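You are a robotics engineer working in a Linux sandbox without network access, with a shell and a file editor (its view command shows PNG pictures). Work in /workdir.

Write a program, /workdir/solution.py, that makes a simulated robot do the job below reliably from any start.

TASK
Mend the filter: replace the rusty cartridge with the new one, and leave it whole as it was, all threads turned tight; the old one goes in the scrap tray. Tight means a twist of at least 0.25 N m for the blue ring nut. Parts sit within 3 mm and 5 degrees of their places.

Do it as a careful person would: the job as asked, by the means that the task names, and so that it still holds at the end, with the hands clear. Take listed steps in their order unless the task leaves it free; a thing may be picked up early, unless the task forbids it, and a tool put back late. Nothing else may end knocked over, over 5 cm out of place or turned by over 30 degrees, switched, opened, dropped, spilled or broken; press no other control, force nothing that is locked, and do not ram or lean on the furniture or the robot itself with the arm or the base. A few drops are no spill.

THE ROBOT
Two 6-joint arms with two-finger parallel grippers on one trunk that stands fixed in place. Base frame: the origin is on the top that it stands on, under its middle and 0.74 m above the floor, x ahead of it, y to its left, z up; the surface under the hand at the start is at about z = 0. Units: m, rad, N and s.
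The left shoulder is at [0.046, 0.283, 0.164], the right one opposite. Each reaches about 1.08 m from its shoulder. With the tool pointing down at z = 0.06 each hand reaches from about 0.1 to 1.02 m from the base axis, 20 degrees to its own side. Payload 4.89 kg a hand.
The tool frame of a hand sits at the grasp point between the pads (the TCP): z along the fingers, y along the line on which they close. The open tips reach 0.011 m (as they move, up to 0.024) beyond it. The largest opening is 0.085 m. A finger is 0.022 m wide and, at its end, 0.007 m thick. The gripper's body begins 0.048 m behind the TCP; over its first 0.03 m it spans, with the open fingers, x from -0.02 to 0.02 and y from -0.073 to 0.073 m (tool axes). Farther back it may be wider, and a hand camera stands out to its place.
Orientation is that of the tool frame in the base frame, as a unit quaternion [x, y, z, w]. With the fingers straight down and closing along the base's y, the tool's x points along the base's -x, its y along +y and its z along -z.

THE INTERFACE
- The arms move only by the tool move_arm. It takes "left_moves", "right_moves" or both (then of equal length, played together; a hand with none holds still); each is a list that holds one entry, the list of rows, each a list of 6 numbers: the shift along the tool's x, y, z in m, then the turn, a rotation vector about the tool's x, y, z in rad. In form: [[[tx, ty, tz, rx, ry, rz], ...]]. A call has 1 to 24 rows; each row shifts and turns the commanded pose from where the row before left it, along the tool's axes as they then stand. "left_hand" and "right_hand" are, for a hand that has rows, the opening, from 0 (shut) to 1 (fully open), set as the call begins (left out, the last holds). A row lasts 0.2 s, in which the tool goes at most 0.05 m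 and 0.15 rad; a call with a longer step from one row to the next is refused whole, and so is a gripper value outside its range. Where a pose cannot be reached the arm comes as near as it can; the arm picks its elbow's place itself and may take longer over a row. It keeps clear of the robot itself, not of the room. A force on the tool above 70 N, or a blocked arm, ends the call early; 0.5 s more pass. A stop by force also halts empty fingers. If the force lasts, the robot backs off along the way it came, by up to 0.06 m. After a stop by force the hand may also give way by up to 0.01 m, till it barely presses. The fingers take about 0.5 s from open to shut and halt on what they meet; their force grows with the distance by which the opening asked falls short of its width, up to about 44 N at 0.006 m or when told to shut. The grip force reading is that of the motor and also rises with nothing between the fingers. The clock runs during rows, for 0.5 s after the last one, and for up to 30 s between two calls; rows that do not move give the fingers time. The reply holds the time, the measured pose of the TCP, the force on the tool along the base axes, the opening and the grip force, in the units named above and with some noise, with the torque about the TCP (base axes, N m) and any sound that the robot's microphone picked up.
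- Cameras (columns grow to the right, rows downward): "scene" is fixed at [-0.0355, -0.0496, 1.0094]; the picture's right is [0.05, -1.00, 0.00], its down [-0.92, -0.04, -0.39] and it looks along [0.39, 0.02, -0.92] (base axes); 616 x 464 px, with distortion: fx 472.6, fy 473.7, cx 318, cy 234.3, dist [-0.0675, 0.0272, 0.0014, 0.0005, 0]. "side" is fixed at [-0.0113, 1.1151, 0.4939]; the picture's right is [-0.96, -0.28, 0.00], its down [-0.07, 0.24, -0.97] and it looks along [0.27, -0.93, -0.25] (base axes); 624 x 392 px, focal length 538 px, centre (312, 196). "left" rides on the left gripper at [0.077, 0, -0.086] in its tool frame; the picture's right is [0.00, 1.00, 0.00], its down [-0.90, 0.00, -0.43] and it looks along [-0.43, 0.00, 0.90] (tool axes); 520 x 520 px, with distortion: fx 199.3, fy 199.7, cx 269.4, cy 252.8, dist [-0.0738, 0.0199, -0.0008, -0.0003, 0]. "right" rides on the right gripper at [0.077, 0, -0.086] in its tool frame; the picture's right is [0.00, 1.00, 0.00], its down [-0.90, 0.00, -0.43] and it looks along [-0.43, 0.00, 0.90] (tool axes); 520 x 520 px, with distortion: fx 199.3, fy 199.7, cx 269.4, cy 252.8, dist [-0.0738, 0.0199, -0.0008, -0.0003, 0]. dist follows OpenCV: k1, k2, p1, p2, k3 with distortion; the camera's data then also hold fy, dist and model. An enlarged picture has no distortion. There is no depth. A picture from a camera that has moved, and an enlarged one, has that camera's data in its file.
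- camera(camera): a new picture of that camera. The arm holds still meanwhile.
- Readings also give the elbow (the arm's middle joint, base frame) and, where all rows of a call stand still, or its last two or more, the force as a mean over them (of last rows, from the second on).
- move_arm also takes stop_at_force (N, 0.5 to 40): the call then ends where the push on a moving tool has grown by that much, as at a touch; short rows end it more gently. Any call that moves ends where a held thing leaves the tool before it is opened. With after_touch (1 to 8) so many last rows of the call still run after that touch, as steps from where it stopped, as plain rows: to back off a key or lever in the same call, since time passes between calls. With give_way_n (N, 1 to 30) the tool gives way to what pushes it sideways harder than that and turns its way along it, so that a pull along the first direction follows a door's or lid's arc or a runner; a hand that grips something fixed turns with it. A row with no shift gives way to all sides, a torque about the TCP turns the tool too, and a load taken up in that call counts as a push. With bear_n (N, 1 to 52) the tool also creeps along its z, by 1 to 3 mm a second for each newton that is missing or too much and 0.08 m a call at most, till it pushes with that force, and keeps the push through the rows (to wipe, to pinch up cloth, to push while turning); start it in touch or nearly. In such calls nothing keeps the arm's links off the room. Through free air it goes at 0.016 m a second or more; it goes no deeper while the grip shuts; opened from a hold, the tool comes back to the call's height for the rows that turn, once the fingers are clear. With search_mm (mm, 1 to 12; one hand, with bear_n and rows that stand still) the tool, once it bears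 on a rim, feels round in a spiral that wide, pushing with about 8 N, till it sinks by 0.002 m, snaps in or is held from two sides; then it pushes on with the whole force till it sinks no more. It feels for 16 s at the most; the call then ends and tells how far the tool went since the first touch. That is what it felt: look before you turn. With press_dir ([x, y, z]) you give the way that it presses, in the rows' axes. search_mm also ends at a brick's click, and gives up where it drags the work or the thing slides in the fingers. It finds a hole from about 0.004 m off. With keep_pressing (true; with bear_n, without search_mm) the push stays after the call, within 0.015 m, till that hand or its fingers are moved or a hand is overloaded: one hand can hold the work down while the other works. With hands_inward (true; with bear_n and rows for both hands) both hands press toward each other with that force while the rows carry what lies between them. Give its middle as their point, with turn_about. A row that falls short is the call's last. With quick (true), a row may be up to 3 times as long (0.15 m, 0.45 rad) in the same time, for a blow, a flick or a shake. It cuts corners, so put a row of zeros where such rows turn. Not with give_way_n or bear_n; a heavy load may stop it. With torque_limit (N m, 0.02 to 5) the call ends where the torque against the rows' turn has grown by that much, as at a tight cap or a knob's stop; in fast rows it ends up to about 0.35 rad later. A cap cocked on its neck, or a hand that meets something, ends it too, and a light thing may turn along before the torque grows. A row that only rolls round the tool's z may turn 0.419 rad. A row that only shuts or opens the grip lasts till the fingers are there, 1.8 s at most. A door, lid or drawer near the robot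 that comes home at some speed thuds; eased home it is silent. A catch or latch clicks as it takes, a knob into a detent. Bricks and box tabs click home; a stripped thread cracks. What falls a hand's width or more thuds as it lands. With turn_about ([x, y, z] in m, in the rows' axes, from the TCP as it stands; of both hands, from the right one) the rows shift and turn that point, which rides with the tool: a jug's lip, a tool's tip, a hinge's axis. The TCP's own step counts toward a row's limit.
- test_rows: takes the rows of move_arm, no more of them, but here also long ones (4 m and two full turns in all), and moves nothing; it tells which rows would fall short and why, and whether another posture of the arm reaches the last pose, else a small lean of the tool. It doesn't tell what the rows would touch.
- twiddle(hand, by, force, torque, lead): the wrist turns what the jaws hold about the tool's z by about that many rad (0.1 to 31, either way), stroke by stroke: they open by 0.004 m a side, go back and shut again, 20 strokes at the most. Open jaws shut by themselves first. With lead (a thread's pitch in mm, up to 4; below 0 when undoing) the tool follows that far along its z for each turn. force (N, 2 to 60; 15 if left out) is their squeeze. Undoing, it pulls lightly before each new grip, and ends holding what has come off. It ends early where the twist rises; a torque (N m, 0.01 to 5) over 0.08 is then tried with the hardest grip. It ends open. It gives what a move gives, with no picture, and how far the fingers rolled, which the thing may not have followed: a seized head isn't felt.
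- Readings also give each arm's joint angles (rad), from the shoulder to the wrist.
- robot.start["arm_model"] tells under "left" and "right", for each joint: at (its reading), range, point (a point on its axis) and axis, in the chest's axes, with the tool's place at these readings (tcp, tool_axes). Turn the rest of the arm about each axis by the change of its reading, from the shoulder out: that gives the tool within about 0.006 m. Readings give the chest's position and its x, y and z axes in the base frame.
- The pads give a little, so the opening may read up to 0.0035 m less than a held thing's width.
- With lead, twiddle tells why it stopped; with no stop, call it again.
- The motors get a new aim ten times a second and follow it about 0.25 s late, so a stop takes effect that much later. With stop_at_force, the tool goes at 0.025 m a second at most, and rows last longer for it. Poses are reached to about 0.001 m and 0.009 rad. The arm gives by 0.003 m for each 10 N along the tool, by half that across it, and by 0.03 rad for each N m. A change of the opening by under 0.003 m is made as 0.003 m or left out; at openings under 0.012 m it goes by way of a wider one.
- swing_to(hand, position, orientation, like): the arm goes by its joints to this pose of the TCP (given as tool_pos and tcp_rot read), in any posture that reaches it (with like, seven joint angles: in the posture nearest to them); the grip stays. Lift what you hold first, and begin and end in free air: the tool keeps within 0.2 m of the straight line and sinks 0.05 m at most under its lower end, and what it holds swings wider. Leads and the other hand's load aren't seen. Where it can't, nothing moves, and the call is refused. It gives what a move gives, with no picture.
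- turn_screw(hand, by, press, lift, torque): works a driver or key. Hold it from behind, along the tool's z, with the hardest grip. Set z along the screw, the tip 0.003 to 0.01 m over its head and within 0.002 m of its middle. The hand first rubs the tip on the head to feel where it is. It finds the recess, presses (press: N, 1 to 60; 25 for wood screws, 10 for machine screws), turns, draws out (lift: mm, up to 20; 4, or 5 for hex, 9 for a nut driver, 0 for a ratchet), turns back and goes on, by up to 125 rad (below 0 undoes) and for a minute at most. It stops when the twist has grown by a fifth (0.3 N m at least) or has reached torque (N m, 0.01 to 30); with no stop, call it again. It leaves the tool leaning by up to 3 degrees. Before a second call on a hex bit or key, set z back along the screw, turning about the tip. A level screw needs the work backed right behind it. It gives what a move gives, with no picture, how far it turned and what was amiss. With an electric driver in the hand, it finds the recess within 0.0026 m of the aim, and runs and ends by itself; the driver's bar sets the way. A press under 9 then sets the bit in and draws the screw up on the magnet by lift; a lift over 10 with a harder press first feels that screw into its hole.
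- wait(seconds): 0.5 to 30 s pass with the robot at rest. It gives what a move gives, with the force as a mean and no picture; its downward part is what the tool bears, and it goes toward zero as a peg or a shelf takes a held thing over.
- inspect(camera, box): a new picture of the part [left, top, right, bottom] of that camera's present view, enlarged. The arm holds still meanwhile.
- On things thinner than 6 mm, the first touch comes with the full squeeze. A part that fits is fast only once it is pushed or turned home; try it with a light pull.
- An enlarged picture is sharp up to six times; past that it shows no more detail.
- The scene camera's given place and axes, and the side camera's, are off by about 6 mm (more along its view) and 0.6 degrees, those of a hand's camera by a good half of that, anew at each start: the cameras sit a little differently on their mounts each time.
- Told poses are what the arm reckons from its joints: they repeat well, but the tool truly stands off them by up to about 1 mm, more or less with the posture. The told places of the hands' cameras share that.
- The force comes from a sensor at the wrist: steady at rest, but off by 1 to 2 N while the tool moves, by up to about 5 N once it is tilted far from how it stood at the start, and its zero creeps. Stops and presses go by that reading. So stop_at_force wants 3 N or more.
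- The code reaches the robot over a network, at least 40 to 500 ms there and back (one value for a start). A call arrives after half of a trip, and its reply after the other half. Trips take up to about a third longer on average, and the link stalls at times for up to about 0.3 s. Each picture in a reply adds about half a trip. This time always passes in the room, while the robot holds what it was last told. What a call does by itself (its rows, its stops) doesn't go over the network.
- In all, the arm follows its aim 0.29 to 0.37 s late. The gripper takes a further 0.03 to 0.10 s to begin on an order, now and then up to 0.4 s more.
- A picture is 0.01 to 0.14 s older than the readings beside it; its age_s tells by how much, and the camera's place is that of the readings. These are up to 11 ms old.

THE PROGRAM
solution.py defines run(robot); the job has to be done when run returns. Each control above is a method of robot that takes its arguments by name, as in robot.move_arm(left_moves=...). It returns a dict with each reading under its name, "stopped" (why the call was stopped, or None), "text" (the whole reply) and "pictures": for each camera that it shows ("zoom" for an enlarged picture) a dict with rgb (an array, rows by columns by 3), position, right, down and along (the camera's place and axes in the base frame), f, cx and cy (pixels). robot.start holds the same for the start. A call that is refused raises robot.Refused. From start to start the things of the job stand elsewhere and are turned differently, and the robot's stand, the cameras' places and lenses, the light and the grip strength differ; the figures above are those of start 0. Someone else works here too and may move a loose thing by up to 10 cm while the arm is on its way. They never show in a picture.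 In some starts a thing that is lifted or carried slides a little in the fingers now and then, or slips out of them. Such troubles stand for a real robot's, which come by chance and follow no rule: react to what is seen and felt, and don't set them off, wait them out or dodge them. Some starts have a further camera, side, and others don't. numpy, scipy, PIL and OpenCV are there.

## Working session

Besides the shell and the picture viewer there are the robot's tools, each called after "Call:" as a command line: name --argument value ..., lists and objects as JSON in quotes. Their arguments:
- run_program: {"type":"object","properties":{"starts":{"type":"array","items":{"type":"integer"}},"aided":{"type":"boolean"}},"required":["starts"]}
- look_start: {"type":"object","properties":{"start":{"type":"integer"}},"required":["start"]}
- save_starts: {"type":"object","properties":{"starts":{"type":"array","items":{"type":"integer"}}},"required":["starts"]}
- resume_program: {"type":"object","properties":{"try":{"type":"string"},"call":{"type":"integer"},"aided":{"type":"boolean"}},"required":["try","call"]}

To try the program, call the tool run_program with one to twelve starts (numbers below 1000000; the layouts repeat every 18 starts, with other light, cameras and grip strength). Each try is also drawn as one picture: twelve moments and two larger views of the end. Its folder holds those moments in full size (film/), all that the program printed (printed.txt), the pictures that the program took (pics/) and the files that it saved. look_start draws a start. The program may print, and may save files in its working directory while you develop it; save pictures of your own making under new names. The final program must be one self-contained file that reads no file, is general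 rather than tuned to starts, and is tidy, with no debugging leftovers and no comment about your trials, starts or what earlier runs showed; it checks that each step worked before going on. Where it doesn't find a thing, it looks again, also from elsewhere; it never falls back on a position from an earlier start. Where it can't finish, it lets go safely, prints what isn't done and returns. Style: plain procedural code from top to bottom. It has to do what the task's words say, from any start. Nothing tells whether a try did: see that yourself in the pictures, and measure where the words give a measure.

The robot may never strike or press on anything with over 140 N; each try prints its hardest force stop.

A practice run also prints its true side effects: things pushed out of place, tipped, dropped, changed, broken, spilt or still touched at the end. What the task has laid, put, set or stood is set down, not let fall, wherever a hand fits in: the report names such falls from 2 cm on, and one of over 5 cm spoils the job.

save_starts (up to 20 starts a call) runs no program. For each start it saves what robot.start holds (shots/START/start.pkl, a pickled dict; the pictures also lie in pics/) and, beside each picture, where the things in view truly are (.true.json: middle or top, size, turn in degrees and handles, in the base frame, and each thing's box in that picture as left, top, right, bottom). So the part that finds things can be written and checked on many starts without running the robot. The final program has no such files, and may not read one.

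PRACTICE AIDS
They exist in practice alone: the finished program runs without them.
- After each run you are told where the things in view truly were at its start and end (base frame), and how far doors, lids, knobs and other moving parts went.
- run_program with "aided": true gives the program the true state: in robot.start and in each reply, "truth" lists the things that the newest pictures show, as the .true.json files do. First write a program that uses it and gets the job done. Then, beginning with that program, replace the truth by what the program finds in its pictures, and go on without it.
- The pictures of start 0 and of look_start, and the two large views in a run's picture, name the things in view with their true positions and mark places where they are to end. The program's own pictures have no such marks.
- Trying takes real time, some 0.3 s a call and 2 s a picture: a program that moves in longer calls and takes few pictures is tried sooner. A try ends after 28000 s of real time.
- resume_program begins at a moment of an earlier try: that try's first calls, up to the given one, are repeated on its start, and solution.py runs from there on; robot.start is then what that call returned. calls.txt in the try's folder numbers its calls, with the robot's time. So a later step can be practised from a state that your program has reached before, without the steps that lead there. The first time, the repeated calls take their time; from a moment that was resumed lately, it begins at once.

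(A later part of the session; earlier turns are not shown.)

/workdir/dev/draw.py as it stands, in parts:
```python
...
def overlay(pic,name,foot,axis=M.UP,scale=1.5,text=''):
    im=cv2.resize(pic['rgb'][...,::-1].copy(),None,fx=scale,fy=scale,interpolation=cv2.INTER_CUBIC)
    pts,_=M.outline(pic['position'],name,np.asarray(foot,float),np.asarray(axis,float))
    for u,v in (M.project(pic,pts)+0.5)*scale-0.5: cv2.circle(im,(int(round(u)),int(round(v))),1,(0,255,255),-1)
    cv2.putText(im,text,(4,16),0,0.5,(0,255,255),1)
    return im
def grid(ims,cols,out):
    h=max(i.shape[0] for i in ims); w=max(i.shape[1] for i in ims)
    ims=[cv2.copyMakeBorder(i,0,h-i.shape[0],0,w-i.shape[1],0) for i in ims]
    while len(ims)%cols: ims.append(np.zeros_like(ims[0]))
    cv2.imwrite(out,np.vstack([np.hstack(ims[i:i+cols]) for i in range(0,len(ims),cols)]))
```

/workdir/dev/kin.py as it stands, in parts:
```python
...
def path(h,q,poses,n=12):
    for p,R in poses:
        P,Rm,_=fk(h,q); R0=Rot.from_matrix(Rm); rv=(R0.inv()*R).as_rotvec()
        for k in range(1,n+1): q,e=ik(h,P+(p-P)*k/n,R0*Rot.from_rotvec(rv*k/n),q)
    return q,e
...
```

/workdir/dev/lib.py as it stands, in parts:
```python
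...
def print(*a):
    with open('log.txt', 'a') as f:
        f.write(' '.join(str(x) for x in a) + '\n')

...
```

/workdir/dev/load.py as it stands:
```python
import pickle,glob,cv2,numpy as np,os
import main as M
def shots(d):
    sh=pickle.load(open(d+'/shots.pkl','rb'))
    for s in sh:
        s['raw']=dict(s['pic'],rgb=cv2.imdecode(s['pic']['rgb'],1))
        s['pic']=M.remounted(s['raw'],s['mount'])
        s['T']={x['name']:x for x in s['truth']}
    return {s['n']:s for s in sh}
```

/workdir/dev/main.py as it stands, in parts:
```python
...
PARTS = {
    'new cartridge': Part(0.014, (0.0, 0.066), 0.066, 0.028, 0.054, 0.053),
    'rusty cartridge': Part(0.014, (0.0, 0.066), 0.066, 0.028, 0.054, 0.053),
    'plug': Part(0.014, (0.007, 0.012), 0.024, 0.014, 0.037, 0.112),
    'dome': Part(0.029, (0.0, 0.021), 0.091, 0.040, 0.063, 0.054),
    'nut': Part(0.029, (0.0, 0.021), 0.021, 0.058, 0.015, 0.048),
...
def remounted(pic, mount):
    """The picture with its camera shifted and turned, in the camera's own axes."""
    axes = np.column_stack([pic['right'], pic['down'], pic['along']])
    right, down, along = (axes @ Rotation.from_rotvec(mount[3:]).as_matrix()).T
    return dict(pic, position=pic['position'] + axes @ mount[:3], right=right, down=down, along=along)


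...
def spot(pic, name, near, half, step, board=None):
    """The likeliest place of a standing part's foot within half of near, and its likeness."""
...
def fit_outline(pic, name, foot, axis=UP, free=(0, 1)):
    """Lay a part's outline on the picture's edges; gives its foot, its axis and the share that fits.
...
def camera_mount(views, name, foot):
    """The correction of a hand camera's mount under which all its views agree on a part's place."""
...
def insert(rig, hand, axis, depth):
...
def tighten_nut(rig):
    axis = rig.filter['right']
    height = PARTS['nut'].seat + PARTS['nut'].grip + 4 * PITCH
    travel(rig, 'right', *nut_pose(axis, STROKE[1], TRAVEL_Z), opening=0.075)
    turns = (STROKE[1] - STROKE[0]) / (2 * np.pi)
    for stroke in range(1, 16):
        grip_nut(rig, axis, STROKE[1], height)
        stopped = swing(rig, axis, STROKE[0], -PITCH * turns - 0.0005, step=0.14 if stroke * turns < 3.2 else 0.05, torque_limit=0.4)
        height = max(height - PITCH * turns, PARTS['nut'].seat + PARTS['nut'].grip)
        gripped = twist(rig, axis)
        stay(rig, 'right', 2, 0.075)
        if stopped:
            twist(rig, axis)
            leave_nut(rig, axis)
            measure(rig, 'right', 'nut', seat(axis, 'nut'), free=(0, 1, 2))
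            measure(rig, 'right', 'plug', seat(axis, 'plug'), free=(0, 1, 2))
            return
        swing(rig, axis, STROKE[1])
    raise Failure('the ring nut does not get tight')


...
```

```bash
cd /workdir; sed -n '/> tighten_nut/,/leave_nut/p' runs/017_start22/log.txt | cut -c1-330 | grep -v truth; echo; sed -n '/> tighten_nut/,$p' runs/017_start23/log.txt | grep -v truth | grep -v grip_nut | sed "s/right_hand/h/; s/torque_limit/tl/; s/^ *//; s/gf [0-9.]* //" | cut -c1-150
```

```text
> tighten_nut 
  #251 t419 r 2 [0.3005 0.0553 0.1971] R[-0.1 -0.5 0.0] F [0.5 -0.2 -1.5] Tz -0.01 w 0.0601 gf 0.1  
  #252 t423 r 13 [0.3020 0.0620 0.1972] R[0.3 45.2 84.9] F [-3.0 -1.1 1.1] Tz 0.22 w 0.0752 gf 0.0 {'right_hand': 0.882} 
  > grip_nut [0.3007 0.0552 0.1120] 1.4835 0.0710
    #253 t425 r 7 [0.3004 0.0624 0.0775] R[0.2 44.9 85.3] F [-2.5 -0.9 0.6] Tz 0.2 w 0.0752 gf 0.0 {'right_hand': 0.882} 
    #254 t426 r 2 [0.3015 0.0621 0.0788] R[0.2 44.9 85.3] F [-2.7 -1.1 1.3] Tz 0.2 w 0.0752 gf 0.1 {'right_hand': 0.882} 
    #255 t427 r 2 [0.3014 0.0621 0.0775] R[-0.5 44.9 84.3] F [-2.9 -0.9 1.2] Tz 0.23 w 0.0752 gf 0.0 {'right_hand': 0.882} 
    #256 t429 r 3 [0.3010 0.0628 0.0777] R[-0.4 44.9 84.4] F [-2.3 -0.8 1.0] Tz 0.17 w 0.0584 gf 35.8 {'right_hand': 0.0} 
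  #257 t433 r 20 [0.3049 0.0483 0.0767] R[-0.1 45.0 -57.3] F [3.8 -2.1 -2.3] Tz 0.19 w 0.058 gf 35.4 {'torque_limit': 0.4} ['stopped in row 19 (right hand): the torque grew by the amount asked; the commanded pose is now the measured one']
  = twist [0.3007 0.0552 0.1120] -> 0.2105
  #259 t436 r 2 [0.3049 0.0483 0.0766] R[-0.1 45.0 -56.9] F [3.9 -1.8 -2.6] Tz 0.19 w 0.0752 gf 0.0 {'right_hand': 0.882} 
  = twist [0.3007 0.0552 0.1120] -> 0.2616
  > leave_nut [0.3007 0.0552 0.1120]

> tighten_nut 
#246 t404 r 2 [0.2500 -0.0457 0.1970] R[-0.1 -0.2 0.0] F [0.3 0.3 0.3] Tz 0.0 w 0.0601  
#247 t408 r 13 [0.2494 -0.0387 0.1972] R[0.0 44.7 85.4] F [-0.7 -2.2 -1.1] Tz 0.05 w 0.0752 {'h': 0.882} 
#248 t410 r 7 [0.2501 -0.0393 0.0778] R[0.1 45.1 85.2] F [0.0 -2.4 -0.7] Tz -0.04 w 0.0752 {'h': 0.882} 
#249 t411 r 2 [0.2501 -0.0393 0.0778] R[0.1 45.1 84.7] F [0.0 -2.2 -0.8] Tz -0.04 w 0.0752 {'h': 0.882} 
#250 t412 r 2 [0.2493 -0.0383 0.0791] R[0.1 45.1 85.2] F [-0.3 -2.3 -1.2] Tz 0.0 w 0.0752 {'h': 0.882} 
#251 t413 r 2 [0.2501 -0.0392 0.0777] R[-0.3 44.7 84.9] F [-0.6 -1.9 -0.7] Tz 0.04 w 0.0752 {'h': 0.882} 
#252 t414 r 3 [0.2497 -0.0387 0.0775] R[-0.3 44.7 84.9] F [-0.9 -2.3 -0.1] Tz 0.06 w 0.0587 {'h': 0.0} 
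#253 t420 r 20 [0.2522 -0.0506 0.0767] R[-0.5 45.1 -65.5] F [1.1 4.7 5.2] Tz 0.2 w 0.0587 {'tl': 0.4} 
= twist [0.2491 -0.0458 0.1120] -> 0.1928
#255 t423 r 2 [0.2522 -0.0506 0.0766] R[-0.6 45.1 -65.7] F [1.9 0.5 0.9] Tz 0.19 w 0.0752 {'h': 0.882} 
#256 t428 r 20 [0.2506 -0.0405 0.0762] R[-0.8 45.2 84.4] F [-0.4 -2.2 -1.0] Tz 0.01 w 0.0752  
#257 t428 r 2 [0.2499 -0.0385 0.0775] R[-0.3 45.0 84.7] F [-0.2 -3.0 -1.3] Tz -0.02 w 0.0752 {'h': 0.882} 
#258 t430 r 3 [0.2499 -0.0378 0.0775] R[0.2 44.6 85.0] F [1.6 -0.3 -1.1] Tz 0.0 w 0.0592 {'h': 0.0} 
#259 t435 r 20 [0.2519 -0.0516 0.0768] R[0.2 45.1 -64.6] F [0.7 7.6 4.9] Tz 0.16 w 0.0592 {'tl': 0.4} 
= twist [0.2491 -0.0458 0.1120] -> 0.1734
#261 t438 r 2 [0.2519 -0.0517 0.0768] R[0.3 45.1 -64.6] F [1.0 1.1 1.2] Tz 0.12 w 0.0752 {'h': 0.882} 
#262 t442 r 20 [0.2505 -0.0400 0.0759] R[0.3 45.7 84.8] F [0.1 -2.7 -0.9] Tz -0.04 w 0.0752  
#263 t443 r 2 [0.2503 -0.0387 0.0758] R[-0.1 45.3 85.0] F [0.0 -2.7 -1.4] Tz -0.03 w 0.0752 {'h': 0.882} 
#264 t444 r 2 [0.2495 -0.0381 0.0767] R[0.2 44.6 85.2] F [0.2 -2.0 -0.9] Tz -0.05 w 0.0752 {'h': 0.882} 
#265 t446 r 2 [0.2500 -0.0393 0.0767] R[-0.0 45.2 84.6] F [-0.7 -2.4 -0.6] Tz 0.04 w 0.0752 {'h': 0.882} 
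#266 t447 r 3 [0.2493 -0.0388 0.0771] R[-0.1 45.2 84.5] F [-0.5 -2.3 -0.3] Tz 0.0 w 0.0581 {'h': 0.0} 
#267 t452 r 20 [0.2525 -0.0508 0.0759] R[0.1 45.3 -64.8] F [-2.3 9.2 6.7] Tz 0.2 w 0.0581 {'tl': 0.4} 
= twist [0.2491 -0.0458 0.1120] -> 0.2108
#269 t455 r 2 [0.2526 -0.0509 0.0759] R[-0.1 45.4 -65.0] F [1.6 1.0 1.6] Tz 0.17 w 0.0757 {'h': 0.882} 
#270 t460 r 20 [0.2509 -0.0396 0.0752] R[-0.3 45.1 84.6] F [-0.6 -1.9 -0.8] Tz 0.04 w 0.0757  
#271 t461 r 2 [0.2496 -0.0389 0.0750] R[-0.3 45.1 85.0] F [-0.1 -2.1 -1.1] Tz -0.02 w 0.0757 {'h': 0.882} 
#272 t462 r 3 [0.2497 -0.0385 0.0752] R[-0.5 45.1 85.0] F [2.0 0.4 -1.2] Tz -0.03 w 0.0587 {'h': 0.0} 
#273 t468 r 20 [0.2517 -0.0514 0.0746] R[-0.4 45.6 -65.3] F [3.7 8.1 5.8] Tz 0.15 w 0.0587 {'tl': 0.4} 
= twist [0.2491 -0.0458 0.1120] -> 0.2165
#275 t471 r 2 [0.2517 -0.0513 0.0745] R[-0.7 45.4 -65.5] F [1.2 1.0 2.1] Tz 0.14 w 0.0752 {'h': 0.882} 
#276 t475 r 20 [0.2509 -0.0397 0.0741] R[-0.5 45.1 84.5] F [-0.9 -2.2 -1.3] Tz 0.04 w 0.0752  
#277 t476 r 2 [0.2500 -0.0392 0.0753] R[0.1 44.8 85.4] F [-0.4 -2.1 -1.1] Tz 0.01 w 0.0752 {'h': 0.882} 
#278 t477 r 2 [0.2492 -0.0386 0.0744] R[-0.6 45.1 84.4] F [-0.3 -2.5 -0.3] Tz 0.0 w 0.0752 {'h': 0.882} 
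#279 t479 r 3 [0.2493 -0.0381 0.0746] R[-0.5 45.0 84.5] F [1.4 0.3 -1.4] Tz 0.04 w 0.0592 {'h': 0.0} 
#280 t484 r 20 [0.2519 -0.0525 0.0735] R[-0.4 45.2 -65.0] F [2.2 6.7 5.9] Tz 0.14 w 0.0592 {'tl': 0.4} 
= twist [0.2491 -0.0458 0.1120] -> 0.2018
#282 t487 r 2 [0.2520 -0.0525 0.0735] R[-0.4 45.2 -65.0] F [1.2 0.9 1.4] Tz 0.14 w 0.0752 {'h': 0.882} 
#283 t491 r 20 [0.2510 -0.0392 0.0736] R[-0.2 45.2 84.6] F [-0.1 -2.5 -1.1] Tz -0.01 w 0.0752  
#284 t492 r 2 [0.2498 -0.0385 0.0734] R[-0.2 45.2 84.6] F [-0.4 -2.6 -1.1] Tz 0.01 w 0.0752 {'h': 0.882} 
#285 t494 r 3 [0.2493 -0.0380 0.0736] R[-0.1 45.2 84.9] F [1.4 0.4 -0.7] Tz 0.03 w 0.0581 {'h': 0.0} 
#286 t499 r 20 [0.2525 -0.0525 0.0728] R[-0.4 45.4 -64.9] F [-0.9 5.2 7.0] Tz 0.23 w 0.0581 {'tl': 0.4} 
= twist [0.2491 -0.0458 0.1120] -> 0.2315
#288 t502 r 2 [0.2525 -0.0525 0.0727] R[-0.5 45.3 -65.1] F [1.4 1.1 1.4] Tz 0.16 w 0.0757 {'h': 0.882} 
#289 t506 r 20 [0.2506 -0.0391 0.0722] R[-0.4 44.9 84.5] F [-0.2 -2.2 -1.0] Tz -0.01 w 0.0757  
#290 t507 r 2 [0.2499 -0.0382 0.0731] R[-0.6 44.8 84.3] F [-0.3 -2.7 -1.1] Tz 0.0 w 0.0757 {'h': 0.882} 
#291 t509 r 3 [0.2497 -0.0375 0.0736] R[0.0 45.1 85.0] F [-1.7 0.6 1.6] Tz -0.01 w 0.0592 {'h': 0.0} 
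#292 t515 r 20 [0.2524 -0.0527 0.0727] R[-0.0 45.3 -64.8] F [3.3 5.3 5.8] Tz 0.19 w 0.0592 {'tl': 0.4} 
= twist [0.2491 -0.0458 0.1120] -> 0.2220
#294 t518 r 2 [0.2524 -0.0528 0.0726] R[-0.2 45.3 -64.8] F [1.7 1.2 1.2] Tz 0.2 w 0.0752 {'h': 0.882} 
#295 t523 r 20 [0.2506 -0.0388 0.0717] R[-0.4 45.2 84.6] F [-0.1 -1.9 -0.6] Tz -0.02 w 0.0752  
#296 t524 r 2 [0.2493 -0.0394 0.0716] R[0.2 44.9 85.0] F [0.0 -1.6 -1.0] Tz -0.04 w 0.0752 {'h': 0.882} 
#297 t525 r 2 [0.2497 -0.0383 0.0725] R[0.2 44.9 85.0] F [-0.1 -1.6 -1.0] Tz -0.03 w 0.0752 {'h': 0.882} 
#298 t526 r 3 [0.2496 -0.0376 0.0727] R[-0.4 45.1 84.5] F [-3.0 0.4 -0.6] Tz -0.04 w 0.0587 {'h': 0.0} 
#299 t532 r 24 [0.2561 -0.0436 0.0726] R[-0.2 44.9 17.2] F [0.9 -0.1 -0.3] Tz -0.19 w 0.0587 {'tl': 0.4} 
#300 t538 r 24 [0.2537 -0.0507 0.0721] R[-0.3 44.8 -50.7] F [2.9 -3.6 1.3] Tz 0.12 w 0.0587 {'tl': 0.4} 
#301 t540 r 6 [0.2522 -0.0515 0.0721] R[-0.4 45.1 -65.1] F [1.7 -2.2 1.7] Tz 0.24 w 0.0587 {'tl': 0.4} 
= twist [0.2491 -0.0458 0.1120] -> 0.2110
#303 t543 r 2 [0.2529 -0.0508 0.0731] R[0.2 45.4 -64.7] F [1.5 1.0 1.5] Tz 0.16 w 0.0752 {'h': 0.882} 
#304 t547 r 20 [0.2503 -0.0383 0.0728] R[0.1 45.5 85.2] F [-0.1 -2.8 -1.4] Tz -0.02 w 0.0752  
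#305 t548 r 2 [0.2494 -0.0393 0.0717] R[-0.3 45.0 84.9] F [0.1 -2.3 -1.4] Tz -0.03 w 0.0752 {'h': 0.882} 
#306 t550 r 2 [0.2502 -0.0386 0.0707] R[0.3 44.8 84.8] F [0.1 -2.3 -0.7] Tz -0.03 w 0.0752 {'h': 0.882} 
#307 t550 r 2 [0.2502 -0.0384 0.0717] R[-0.3 45.0 84.9] F [-0.1 -2.0 -1.0] Tz -0.02 w 0.0752 {'h': 0.882} 
#308 t552 r 3 [0.2496 -0.0381 0.0719] R[-0.2 45.0 85.0] F [-0.6 -2.2 -0.8] Tz 0.03 w 0.0583 {'h': 0.0} 
#309 t558 r 24 [0.2556 -0.0434 0.0716] R[-0.2 45.0 17.4] F [0.2 -1.5 0.0] Tz -0.13 w 0.0583 {'tl': 0.4} 
#310 t564 r 24 [0.2534 -0.0498 0.0711] R[-0.2 45.0 -50.4] F [2.3 -0.4 1.1] Tz 0.13 w 0.0583 {'tl': 0.4} 
#311 t566 r 6 [0.2518 -0.0504 0.0712] R[-0.2 44.8 -64.8] F [2.4 -0.4 1.5] Tz 0.14 w 0.0583 {'tl': 0.4} 
= twist [0.2491 -0.0458 0.1120] -> 0.1722
#313 t569 r 2 [0.2517 -0.0505 0.0719] R[-0.2 44.8 -64.8] F [1.3 0.4 1.3] Tz 0.13 w 0.0757 {'h': 0.882} 
#314 t574 r 20 [0.2514 -0.0382 0.0714] R[-0.3 45.1 84.7] F [-0.2 -2.7 -0.9] Tz -0.01 w 0.0757  
#315 t575 r 2 [0.2500 -0.0386 0.0703] R[0.4 44.9 85.3] F [0.1 -2.4 -1.1] Tz -0.05 w 0.0757 {'h': 0.882} 
#316 t576 r 3 [0.2496 -0.0388 0.0705] R[0.3 44.8 85.2] F [0.0 -1.8 -1.0] Tz -0.02 w 0.0592 {'h': 0.0} 
#317 t578 r 24 [0.2509 -0.0388 0.0705] R[0.5 44.8 74.3] F [-0.3 -2.8 -0.6] Tz -0.33 w 0.0592 {'tl': 0.4} ['stopped in row 5 (right hand): the torque g
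= twist [0.2491 -0.0458 0.1120] -> -0.2964
#319 t580 r 2 [0.2508 -0.0388 0.0705] R[0.5 44.8 74.9] F [-0.4 -2.8 -0.9] Tz -0.06 w 0.0752 {'h': 0.882} 
= twist [0.2491 -0.0458 0.1120] -> -0.0624
> leave_nut [0.2491 -0.0458 0.1120]
#321 t583 r 2 [0.2508 -0.0388 0.0705] R[0.5 44.8 74.9] F [-0.6 -3.1 -0.9] Tz -0.05 w 0.0752 {'h': 0.882} 
#322 t584 r 4 [0.2506 -0.0390 0.1999] R[0.5 44.7 75.0] F [-0.2 -2.8 -0.7] Tz -0.08 w 0.0752  
#323 t587 r 12 [0.2493 -0.0456 0.2003] R[-0.1 -0.3 -0.3] F [0.9 -0.6 0.5] Tz 0.0 w 0.0752  
#324 inspect {'camera': 'right', 'box': [212, 175, 327, 291]} new [0.25, -0.045, 0.086] 0; red [0.25, -0.046, 0.124] 0; clear [0.25, -0.045, 0.1] 0; b
= spot nut [0.2491 -0.0458 0.0480] 0.0300 0.0010 -> ([0.2471 -0.0458 0.0480], 0.6782)
= fit_outline nut [0.2471 -0.0458 0.0480] -> ([0.2481 -0.0449 0.0502], [0.0000 0.0000 1.0000], 0.8000)
#325 inspect {'camera': 'right', 'box': [212, 198, 326, 312]} new [0.25, -0.045, 0.086] 0; red [0.25, -0.046, 0.124] 0; clear [0.25, -0.045, 0.1] 0; b
= spot plug [0.2491 -0.0458 0.1120] 0.0300 0.0010 -> ([0.2461 -0.0458 0.1120], 0.9657)
= fit_outline plug [0.2461 -0.0458 0.1120] -> ([0.2508 -0.0457 0.1080], [0.0000 0.0000 1.0000], 1.0000)
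> rest right
#326 t589 r 5 [0.2496 -0.0463 0.3498] R[-0.1 -0.2 -0.3] F [1.0 -0.3 0.1] Tz 0.0 w 0.0752  
#327 t592 r 10 [0.3810 -0.4191 0.3495] R[0.1 0.2 0.3] F [0.7 -0.1 0.5] Tz 0.0 w 0.0752  
```

```bash
cd /workdir && cat > dev/t4.py <<'E'
import sys; sys.path.insert(0,'/workdir/dev')
import load,draw,numpy as np,main as M,cv2
sh=load.shots('/workdir/runs/017_start23')
for n,s in sh.items():
    print(n,s['camera'],s['kind'],s['held'],None if s['pose'] is None else s['pose'][0].round(3),end=' | ')
def crop(im,c,h): return im
ims=[]
ns=[n for n,s in sh.items() if s['kind']=='inspect']
def add(n,name,foot,sc=1.15): ims.append(draw.overlay(sh[n]['pic'],name,foot,scale=sc,text=f'{n} {name}'))
heads=[n for n in ns if sh[n]['camera']=='left' and n>100][:2]
for n in heads: add(n,'plug',[0.25,-0.045,0.060])
n=[n for n in ns if sh[n]['camera']=='right' and sh[n]['pose'][0][0]>0.35 and not sh[n]['held']][1]
add(n,'plug',sh[n]['place']['plug'])
add(324,'nut',[0.2491,-0.0458,0.048])
n=[n for n in ns if sh[n]['held'].get('right')=='dome'][-1]
add(n,'nut',sh[n]['pose'][0]-[0,0,0.069])
n=[n for n in ns if sh[n]['held'].get('left')][-1]
add(n,'new cartridge',sh[n]['pose'][0]-[0,0,0.054])
draw.grid(ims,3,'/workdir/m1.png')
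E
python dev/t4.py; grep -h "tight\|^turn" runs/008_start0/log.txt runs/008_start0/printed.txt 2>/dev/null | sed -n '1,2p;10,30p' | cut -c1-170
```

```text
5 scene camera {} None | 11 left inspect {} [ 0.326 -0.044  0.2  ] | 15 left inspect {} [ 0.249 -0.047  0.185] | 18 left inspect {} [ 0.25  -0.048  0.185] | 21 left inspect {} [ 0.25  -0.048  0.185] | 25 left inspect {} [ 0.25  -0.047  0.24 ] | 33 right inspect {} [ 0.328 -0.046  0.2  ] | 37 right inspect {} [ 0.247 -0.045  0.186] | 40 right inspect {} [ 0.249 -0.044  0.184] | 43 right inspect {} [ 0.248 -0.045  0.185] | 47 right inspect {} [ 0.248 -0.045  0.24 ] | 114 right inspect {} [ 0.248 -0.045  0.186] | 115 right inspect {} [ 0.248 -0.045  0.186] | 122 right inspect {'right': 'dome'} [ 0.249 -0.044  0.218] | 125 right inspect {'right': 'dome'} [ 0.378 -0.215  0.095] | 129 right inspect {} [ 0.379 -0.215  0.153] | 132 right inspect {} [ 0.247 -0.045  0.186] | 140 right inspect {'right': 'plug'} [ 0.248 -0.045  0.172] | 143 right inspect {'right': 'plug'} [ 0.379 -0.094  0.069] | 147 right inspect {} [ 0.378 -0.094  0.086] | 151 right inspect {} [ 0.249 -0.045  0.169] | 160 right inspect {'right': 'rusty cartridge'} [ 0.249 -0.045  0.144] | 162 right camera {'right': 'rusty cartridge'} [ 0.254 -0.271  0.142] | 165 right inspect {'right': 'rusty cartridge'} [ 0.258 -0.27   0.09 ] | 169 right inspect {} [ 0.258 -0.27   0.132] | 174 left inspect {} [ 0.25  -0.047  0.13 ] | 176 left inspect {} [ 0.328 -0.045  0.13 ] | 180 left inspect {} [0.208 0.172 0.128] | 187 left inspect {'left': 'new cartridge'} [0.211 0.171 0.139] | 193 left inspect {'left': 'new cartridge'} [ 0.25  -0.046  0.131] | 197 left inspect {} [ 0.251 -0.045  0.169] | 202 right inspect {} [ 0.25  -0.045  0.169] | 206 right inspect {} [ 0.379 -0.094  0.086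] | 214 right inspect {'right': 'plug'} [ 0.378 -0.095  0.172] | 217 right inspect {'right': 'plug'} [ 0.25  -0.045  0.161] | 221 right inspect {} [ 0.25  -0.045  0.186] | 223 right inspect {} [ 0.25  -0.045  0.186] | 226 right inspect {} [ 0.379 -0.215  0.152] | 234 right inspect {'right': 'dome'} [ 0.379 -0.216  0.218] | 238 right inspect {'right': 'dome'} [ 0.25  -0.046  0.21 ] | 242 right inspect {} [ 0.249 -0.046  0.196] | 245 right inspect {} [ 0.25  -0.047  0.186] | 324 right inspect {} [ 0.249 -0.046  0.2  ] | 325 right inspect {} [ 0.249 -0.046  0.2  ] | turn t 17.0 r [0.2473 0.0111 0.0713] dp [0.8 -0.0 0.2] dR [-0.003 0.001 -0.002] F [3.1 -3.7 1.2] T [-0.19 0.20 -0.19] w 0.0584 gf 43.6
turn t 32.3 r [0.2462 0.0108 0.0719] dp [-0.3 -0.3 -0.2] dR [-0.005 0.001 -0.003] F [1.4 -2.8 -2.5] T [0.03 0.04 -0.15] w 0.0584 gf 43.4
turn t 290.0 r [0.2538 -0.0021 0.0765] dp [1.3 -1.0 0.9] dR [-0.001 0.001 -0.003] F [2.8 -3.4 2.4] T [-0.34 -0.25 0.05] w 0.058 gf 43.2
turn t 305.7 r [0.2536 -0.0018 0.0755] dp [1.1 -0.7 0.9] dR [-0.002 0.004 0.004] F [-0.5 -0.7 7.5] T [-0.10 0.02 -0.07] w 0.058 gf 43.5
turn t 321.3 r [0.2538 -0.0011 0.0747] dp [1.3 0.0 1.1] dR [0.000 0.005 0.008] F [-1.9 0.9 5.2] T [0.19 0.02 0.08] w 0.0584 gf 43.2
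turn t 337.0 r [0.2539 -0.0019 0.0731] dp [1.4 -0.8 0.5] dR [-0.003 0.002 0.004] F [3.8 -0.2 2.6] T [-0.04 0.12 0.04] w 0.058 gf 42.9
turn t 352.2 r [0.2534 -0.0008 0.0724] dp [0.9 0.3 0.8] dR [-0.005 0.000 0.007] F [3.4 -0.2 7.2] T [-0.38 0.32 -0.01] w 0.058 gf 43.4
turn t 368.0 r [0.2537 -0.0011 0.0719] dp [1.2 0.0 1.3] dR [0.002 0.000 -0.000] F [1.4 3.3 6.6] T [-0.16 0.10 0.00] w 0.058 gf 43.9
turn t 381.8 r [0.2572 0.0072 0.0713] dp [0.0 0.0 0.0] dR [0.000 0.000 0.000] F [0.8 -0.1 2.1] T [-0.09 -0.19 -0.66] w 0.058 gf 43.5
tight t 383.0 r [0.2572 0.0072 0.0714] dp [0.0 0.0 0.1] dR [0.002 0.001 0.006] F [1.4 -1.6 3.4] T [-0.01 0.07 -0.56] w 0.058 gf 43.2
```

View /workdir/m1.png

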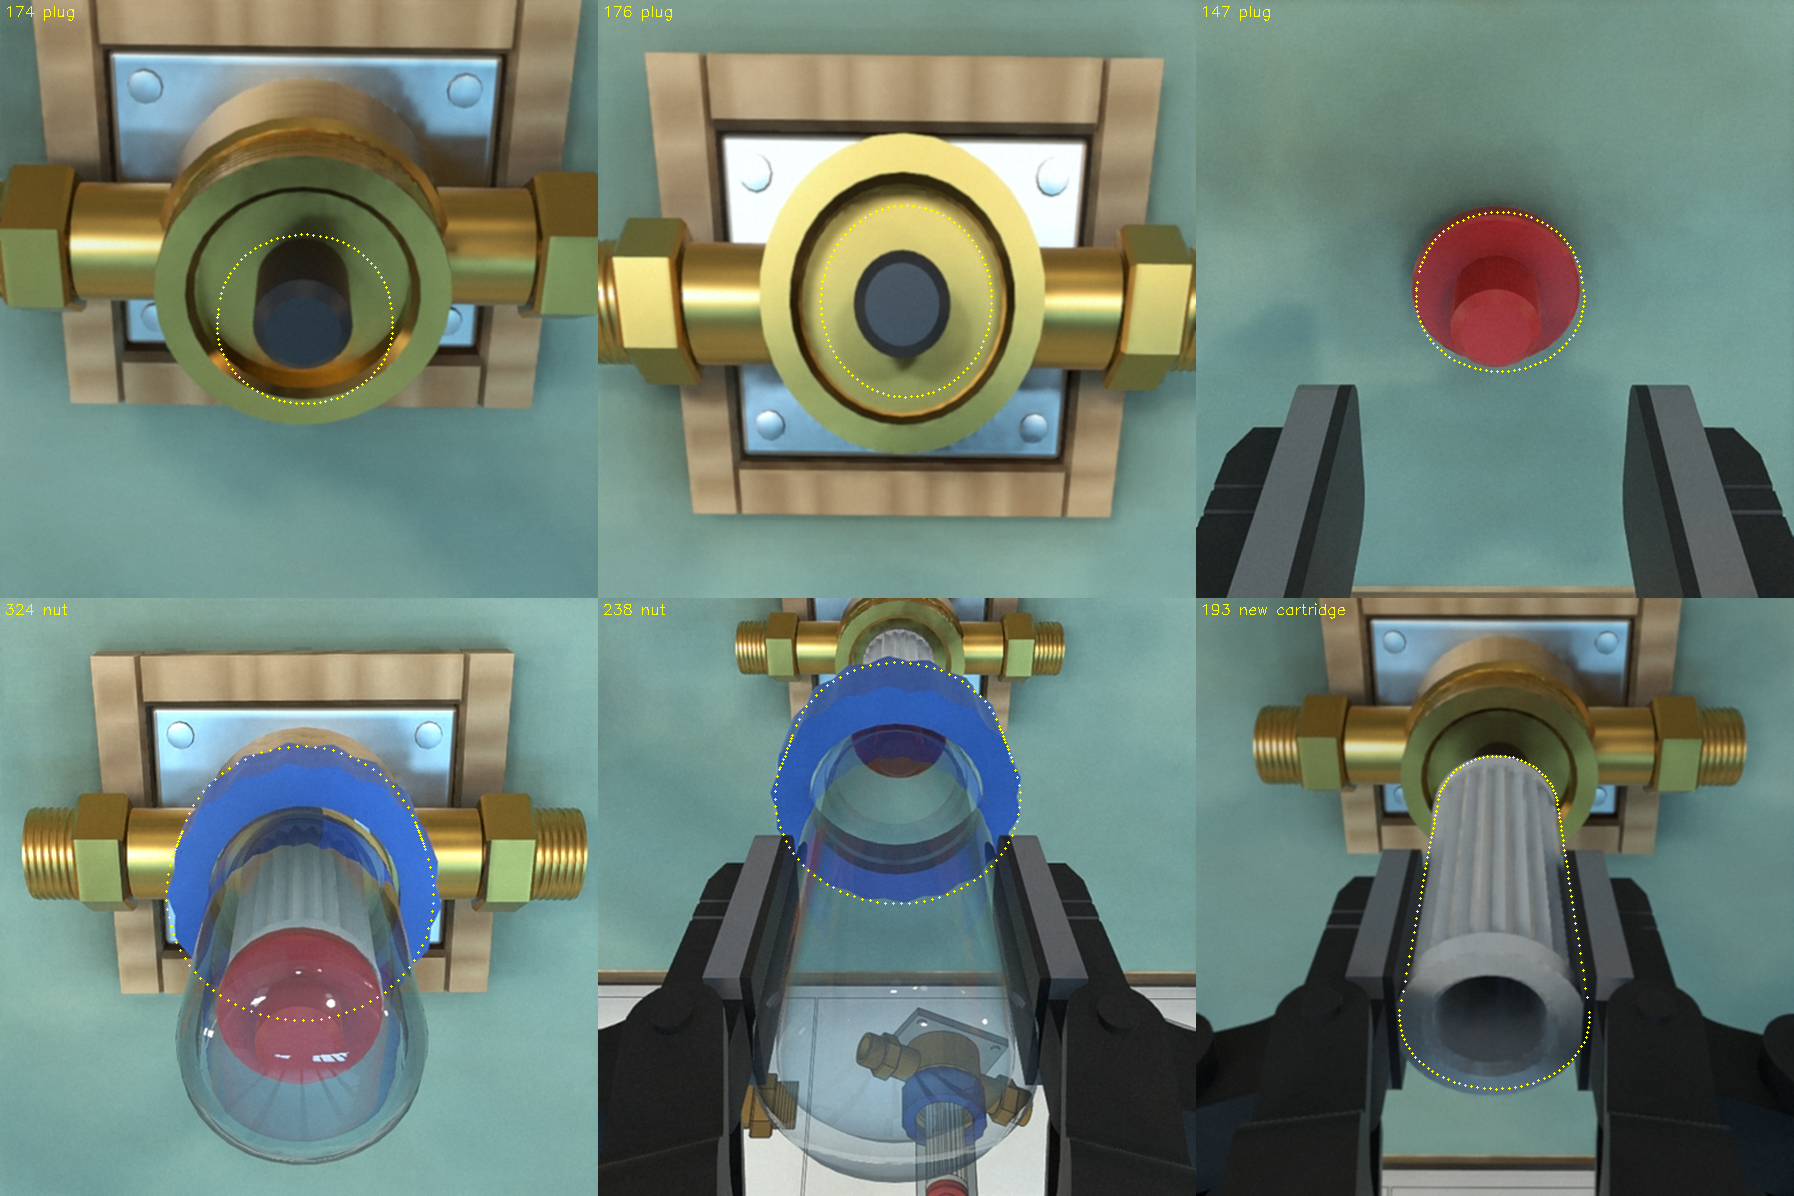

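```bash
cd /workdir && cat > dev/t5.py <<'E'
import sys; sys.path.insert(0,'/workdir/dev')
import load,numpy as np,main as M
np.set_printoptions(precision=2,suppress=True,linewidth=200)
runs=[load.shots('/workdir/runs/017_start22'),load.shots('/workdir/runs/017_start23')]
for r,top in ((0.014,0.012),(0.014,0.011),(0.014,0.010),(0.014,0.009),(0.0138,0.010)):
    M.PARTS['plug']=M.PARTS['plug']._replace(radius=r,band=(0.007,top))
    print('r',r,'top',top)
    for sh in runs:
        for hand in('left','right'):
            ss=[s for s in sh.values() if s['camera']==hand and s['kind']=='inspect'][:5]
            f0=np.r_[ss[0]['T']['red end plug']['centre'][:2],0.112]
            views=[(s['raw'],M.fit_outline(s['raw'],'plug',M.spot(s['raw'],'plug',f0,0.03,0.001)[0],free=(0,1,2))[0]) for s in ss]
            m,foot,rms=M.camera_mount(views,'plug',f0)
            dz=[M.fit_outline(M.remounted(s['raw'],m),'plug',foot,free=(0,1,2))[0][2]-0.112 for s in ss]
            # cross-check on the cartridge
            c=[s for s in sh.values() if s['camera']==hand and s['kind']=='inspect' and not s['held'] and 'new cartridge' in s['T'] and np.linalg.norm(s['pose'][0][:2]-s['T']['new cartridge']['centre'][:2])<0.01 and s['pose'][0][2]<0.172]
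            out=[]
            for s in c:
                t=np.array(s['T']['new cartridge']['centre'])-[0,0,0.033]
                out.append((M.fit_outline(M.remounted(s['raw'],m),'new cartridge',t,free=(0,1,2))[0]-t)*1e3)
            print('   ',hand,'err',(foot-f0)[:2]*1e3,'rms %.2f'%rms,'dz',np.array(dz)*1e3,'cart',*out)
E
python dev/t5.py
```

```text
r 0.014 top 0.012
    left err [0.33 0.79] rms 0.97 dz [-0.3  -2.76 -3.41 -3.22 -3.75] cart [0.48 0.51 1.14] [ 1.03  0.65 -0.16]
    right err [ 0.19 -0.65] rms 1.08 dz [-0.3  -3.71 -3.83 -4.05 -3.81] cart [ 1.03 -0.38 -0.74]
    left err [ 0.38 -0.8 ] rms 0.97 dz [-0.3  -2.55 -3.4  -3.68 -3.79] cart [ 0.51 -0.69  1.15] [ 1.05 -0.34  0.18]
    right err [-1.1  -0.05] rms 1.01 dz [-0.38 -2.38 -3.05 -2.75 -3.48] cart [-0.27  0.36 -0.04]
r 0.014 top 0.011
    left err [0.35 0.78] rms 0.67 dz [-0.16 -1.56 -2.16 -2.03 -2.23] cart [0.55 0.51 0.29] [ 1.1   0.64 -1.  ]
    right err [ 0.22 -0.66] rms 0.74 dz [-0.2  -2.43 -2.54 -2.71 -2.38] cart [ 1.13 -0.38 -1.61]
    left err [ 0.41 -0.81] rms 0.64 dz [-0.24 -1.33 -2.15 -2.33 -2.35] cart [ 0.58 -0.69  0.3 ] [ 1.14 -0.35 -0.69]
    right err [-1.07 -0.05] rms 0.77 dz [-0.19 -1.28 -1.73 -1.6  -2.07] cart [-0.21  0.36 -0.83]
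r 0.014 top 0.01
    left err [0.37 0.77] rms 0.48 dz [-0.04 -0.37 -0.79 -0.78 -0.75] cart [ 0.64  0.51 -0.56] [ 1.19  0.64 -1.86]
    right err [ 0.24 -0.66] rms 0.46 dz [-0.06 -1.31 -1.18 -1.5  -1.01] cart [ 1.23 -0.38 -2.49]
    left err [ 0.43 -0.82] rms 0.34 dz [-0.14 -0.1  -0.79 -1.03 -0.95] cart [ 0.69 -0.7  -0.59] [ 1.26 -0.35 -1.6 ]
    right err [-1.05 -0.05] rms 0.66 dz [-0.01 -0.01 -0.51 -0.3  -0.56] cart [-0.1   0.37 -1.64]
r 0.014 top 0.009
    left err [0.4  0.77] rms 0.50 dz [0.11 0.87 0.42 0.56 0.67] cart [ 0.72  0.52 -1.41] [ 1.28  0.65 -2.68]
    right err [ 0.27 -0.65] rms 0.32 dz [ 0.04 -0.02  0.13 -0.13  0.45] cart [ 1.33 -0.37 -3.36]
    left err [ 0.46 -0.82] rms 0.28 dz [0.   1.16 0.58 0.31 0.38] cart [ 0.76 -0.7  -1.42] [ 1.34 -0.36 -2.43]
    right err [-1.03 -0.05] rms 0.71 dz [0.23 1.18 0.82 0.97 0.92] cart [-0.06  0.37 -2.38]
r 0.0138 top 0.01
    left err [0.41 0.77] rms 0.58 dz [1.82 1.26 0.79 0.78 1.6 ] cart [ 0.82  0.51 -1.04] [ 1.36  0.63 -2.3 ]
    right err [ 0.3  -0.66] rms 0.44 dz [1.78 0.39 0.41 0.16 1.46] cart [ 1.43 -0.38 -3.01]
    left err [ 0.49 -0.83] rms 0.44 dz [1.7  1.55 0.89 0.57 1.37] cart [ 0.9  -0.7  -1.12] [ 1.44 -0.37 -2.08]
    right err [-1.01 -0.05] rms 0.77 dz [1.84 1.57 1.05 1.23 1.75] cart [ 0.04  0.37 -2.  ]
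```

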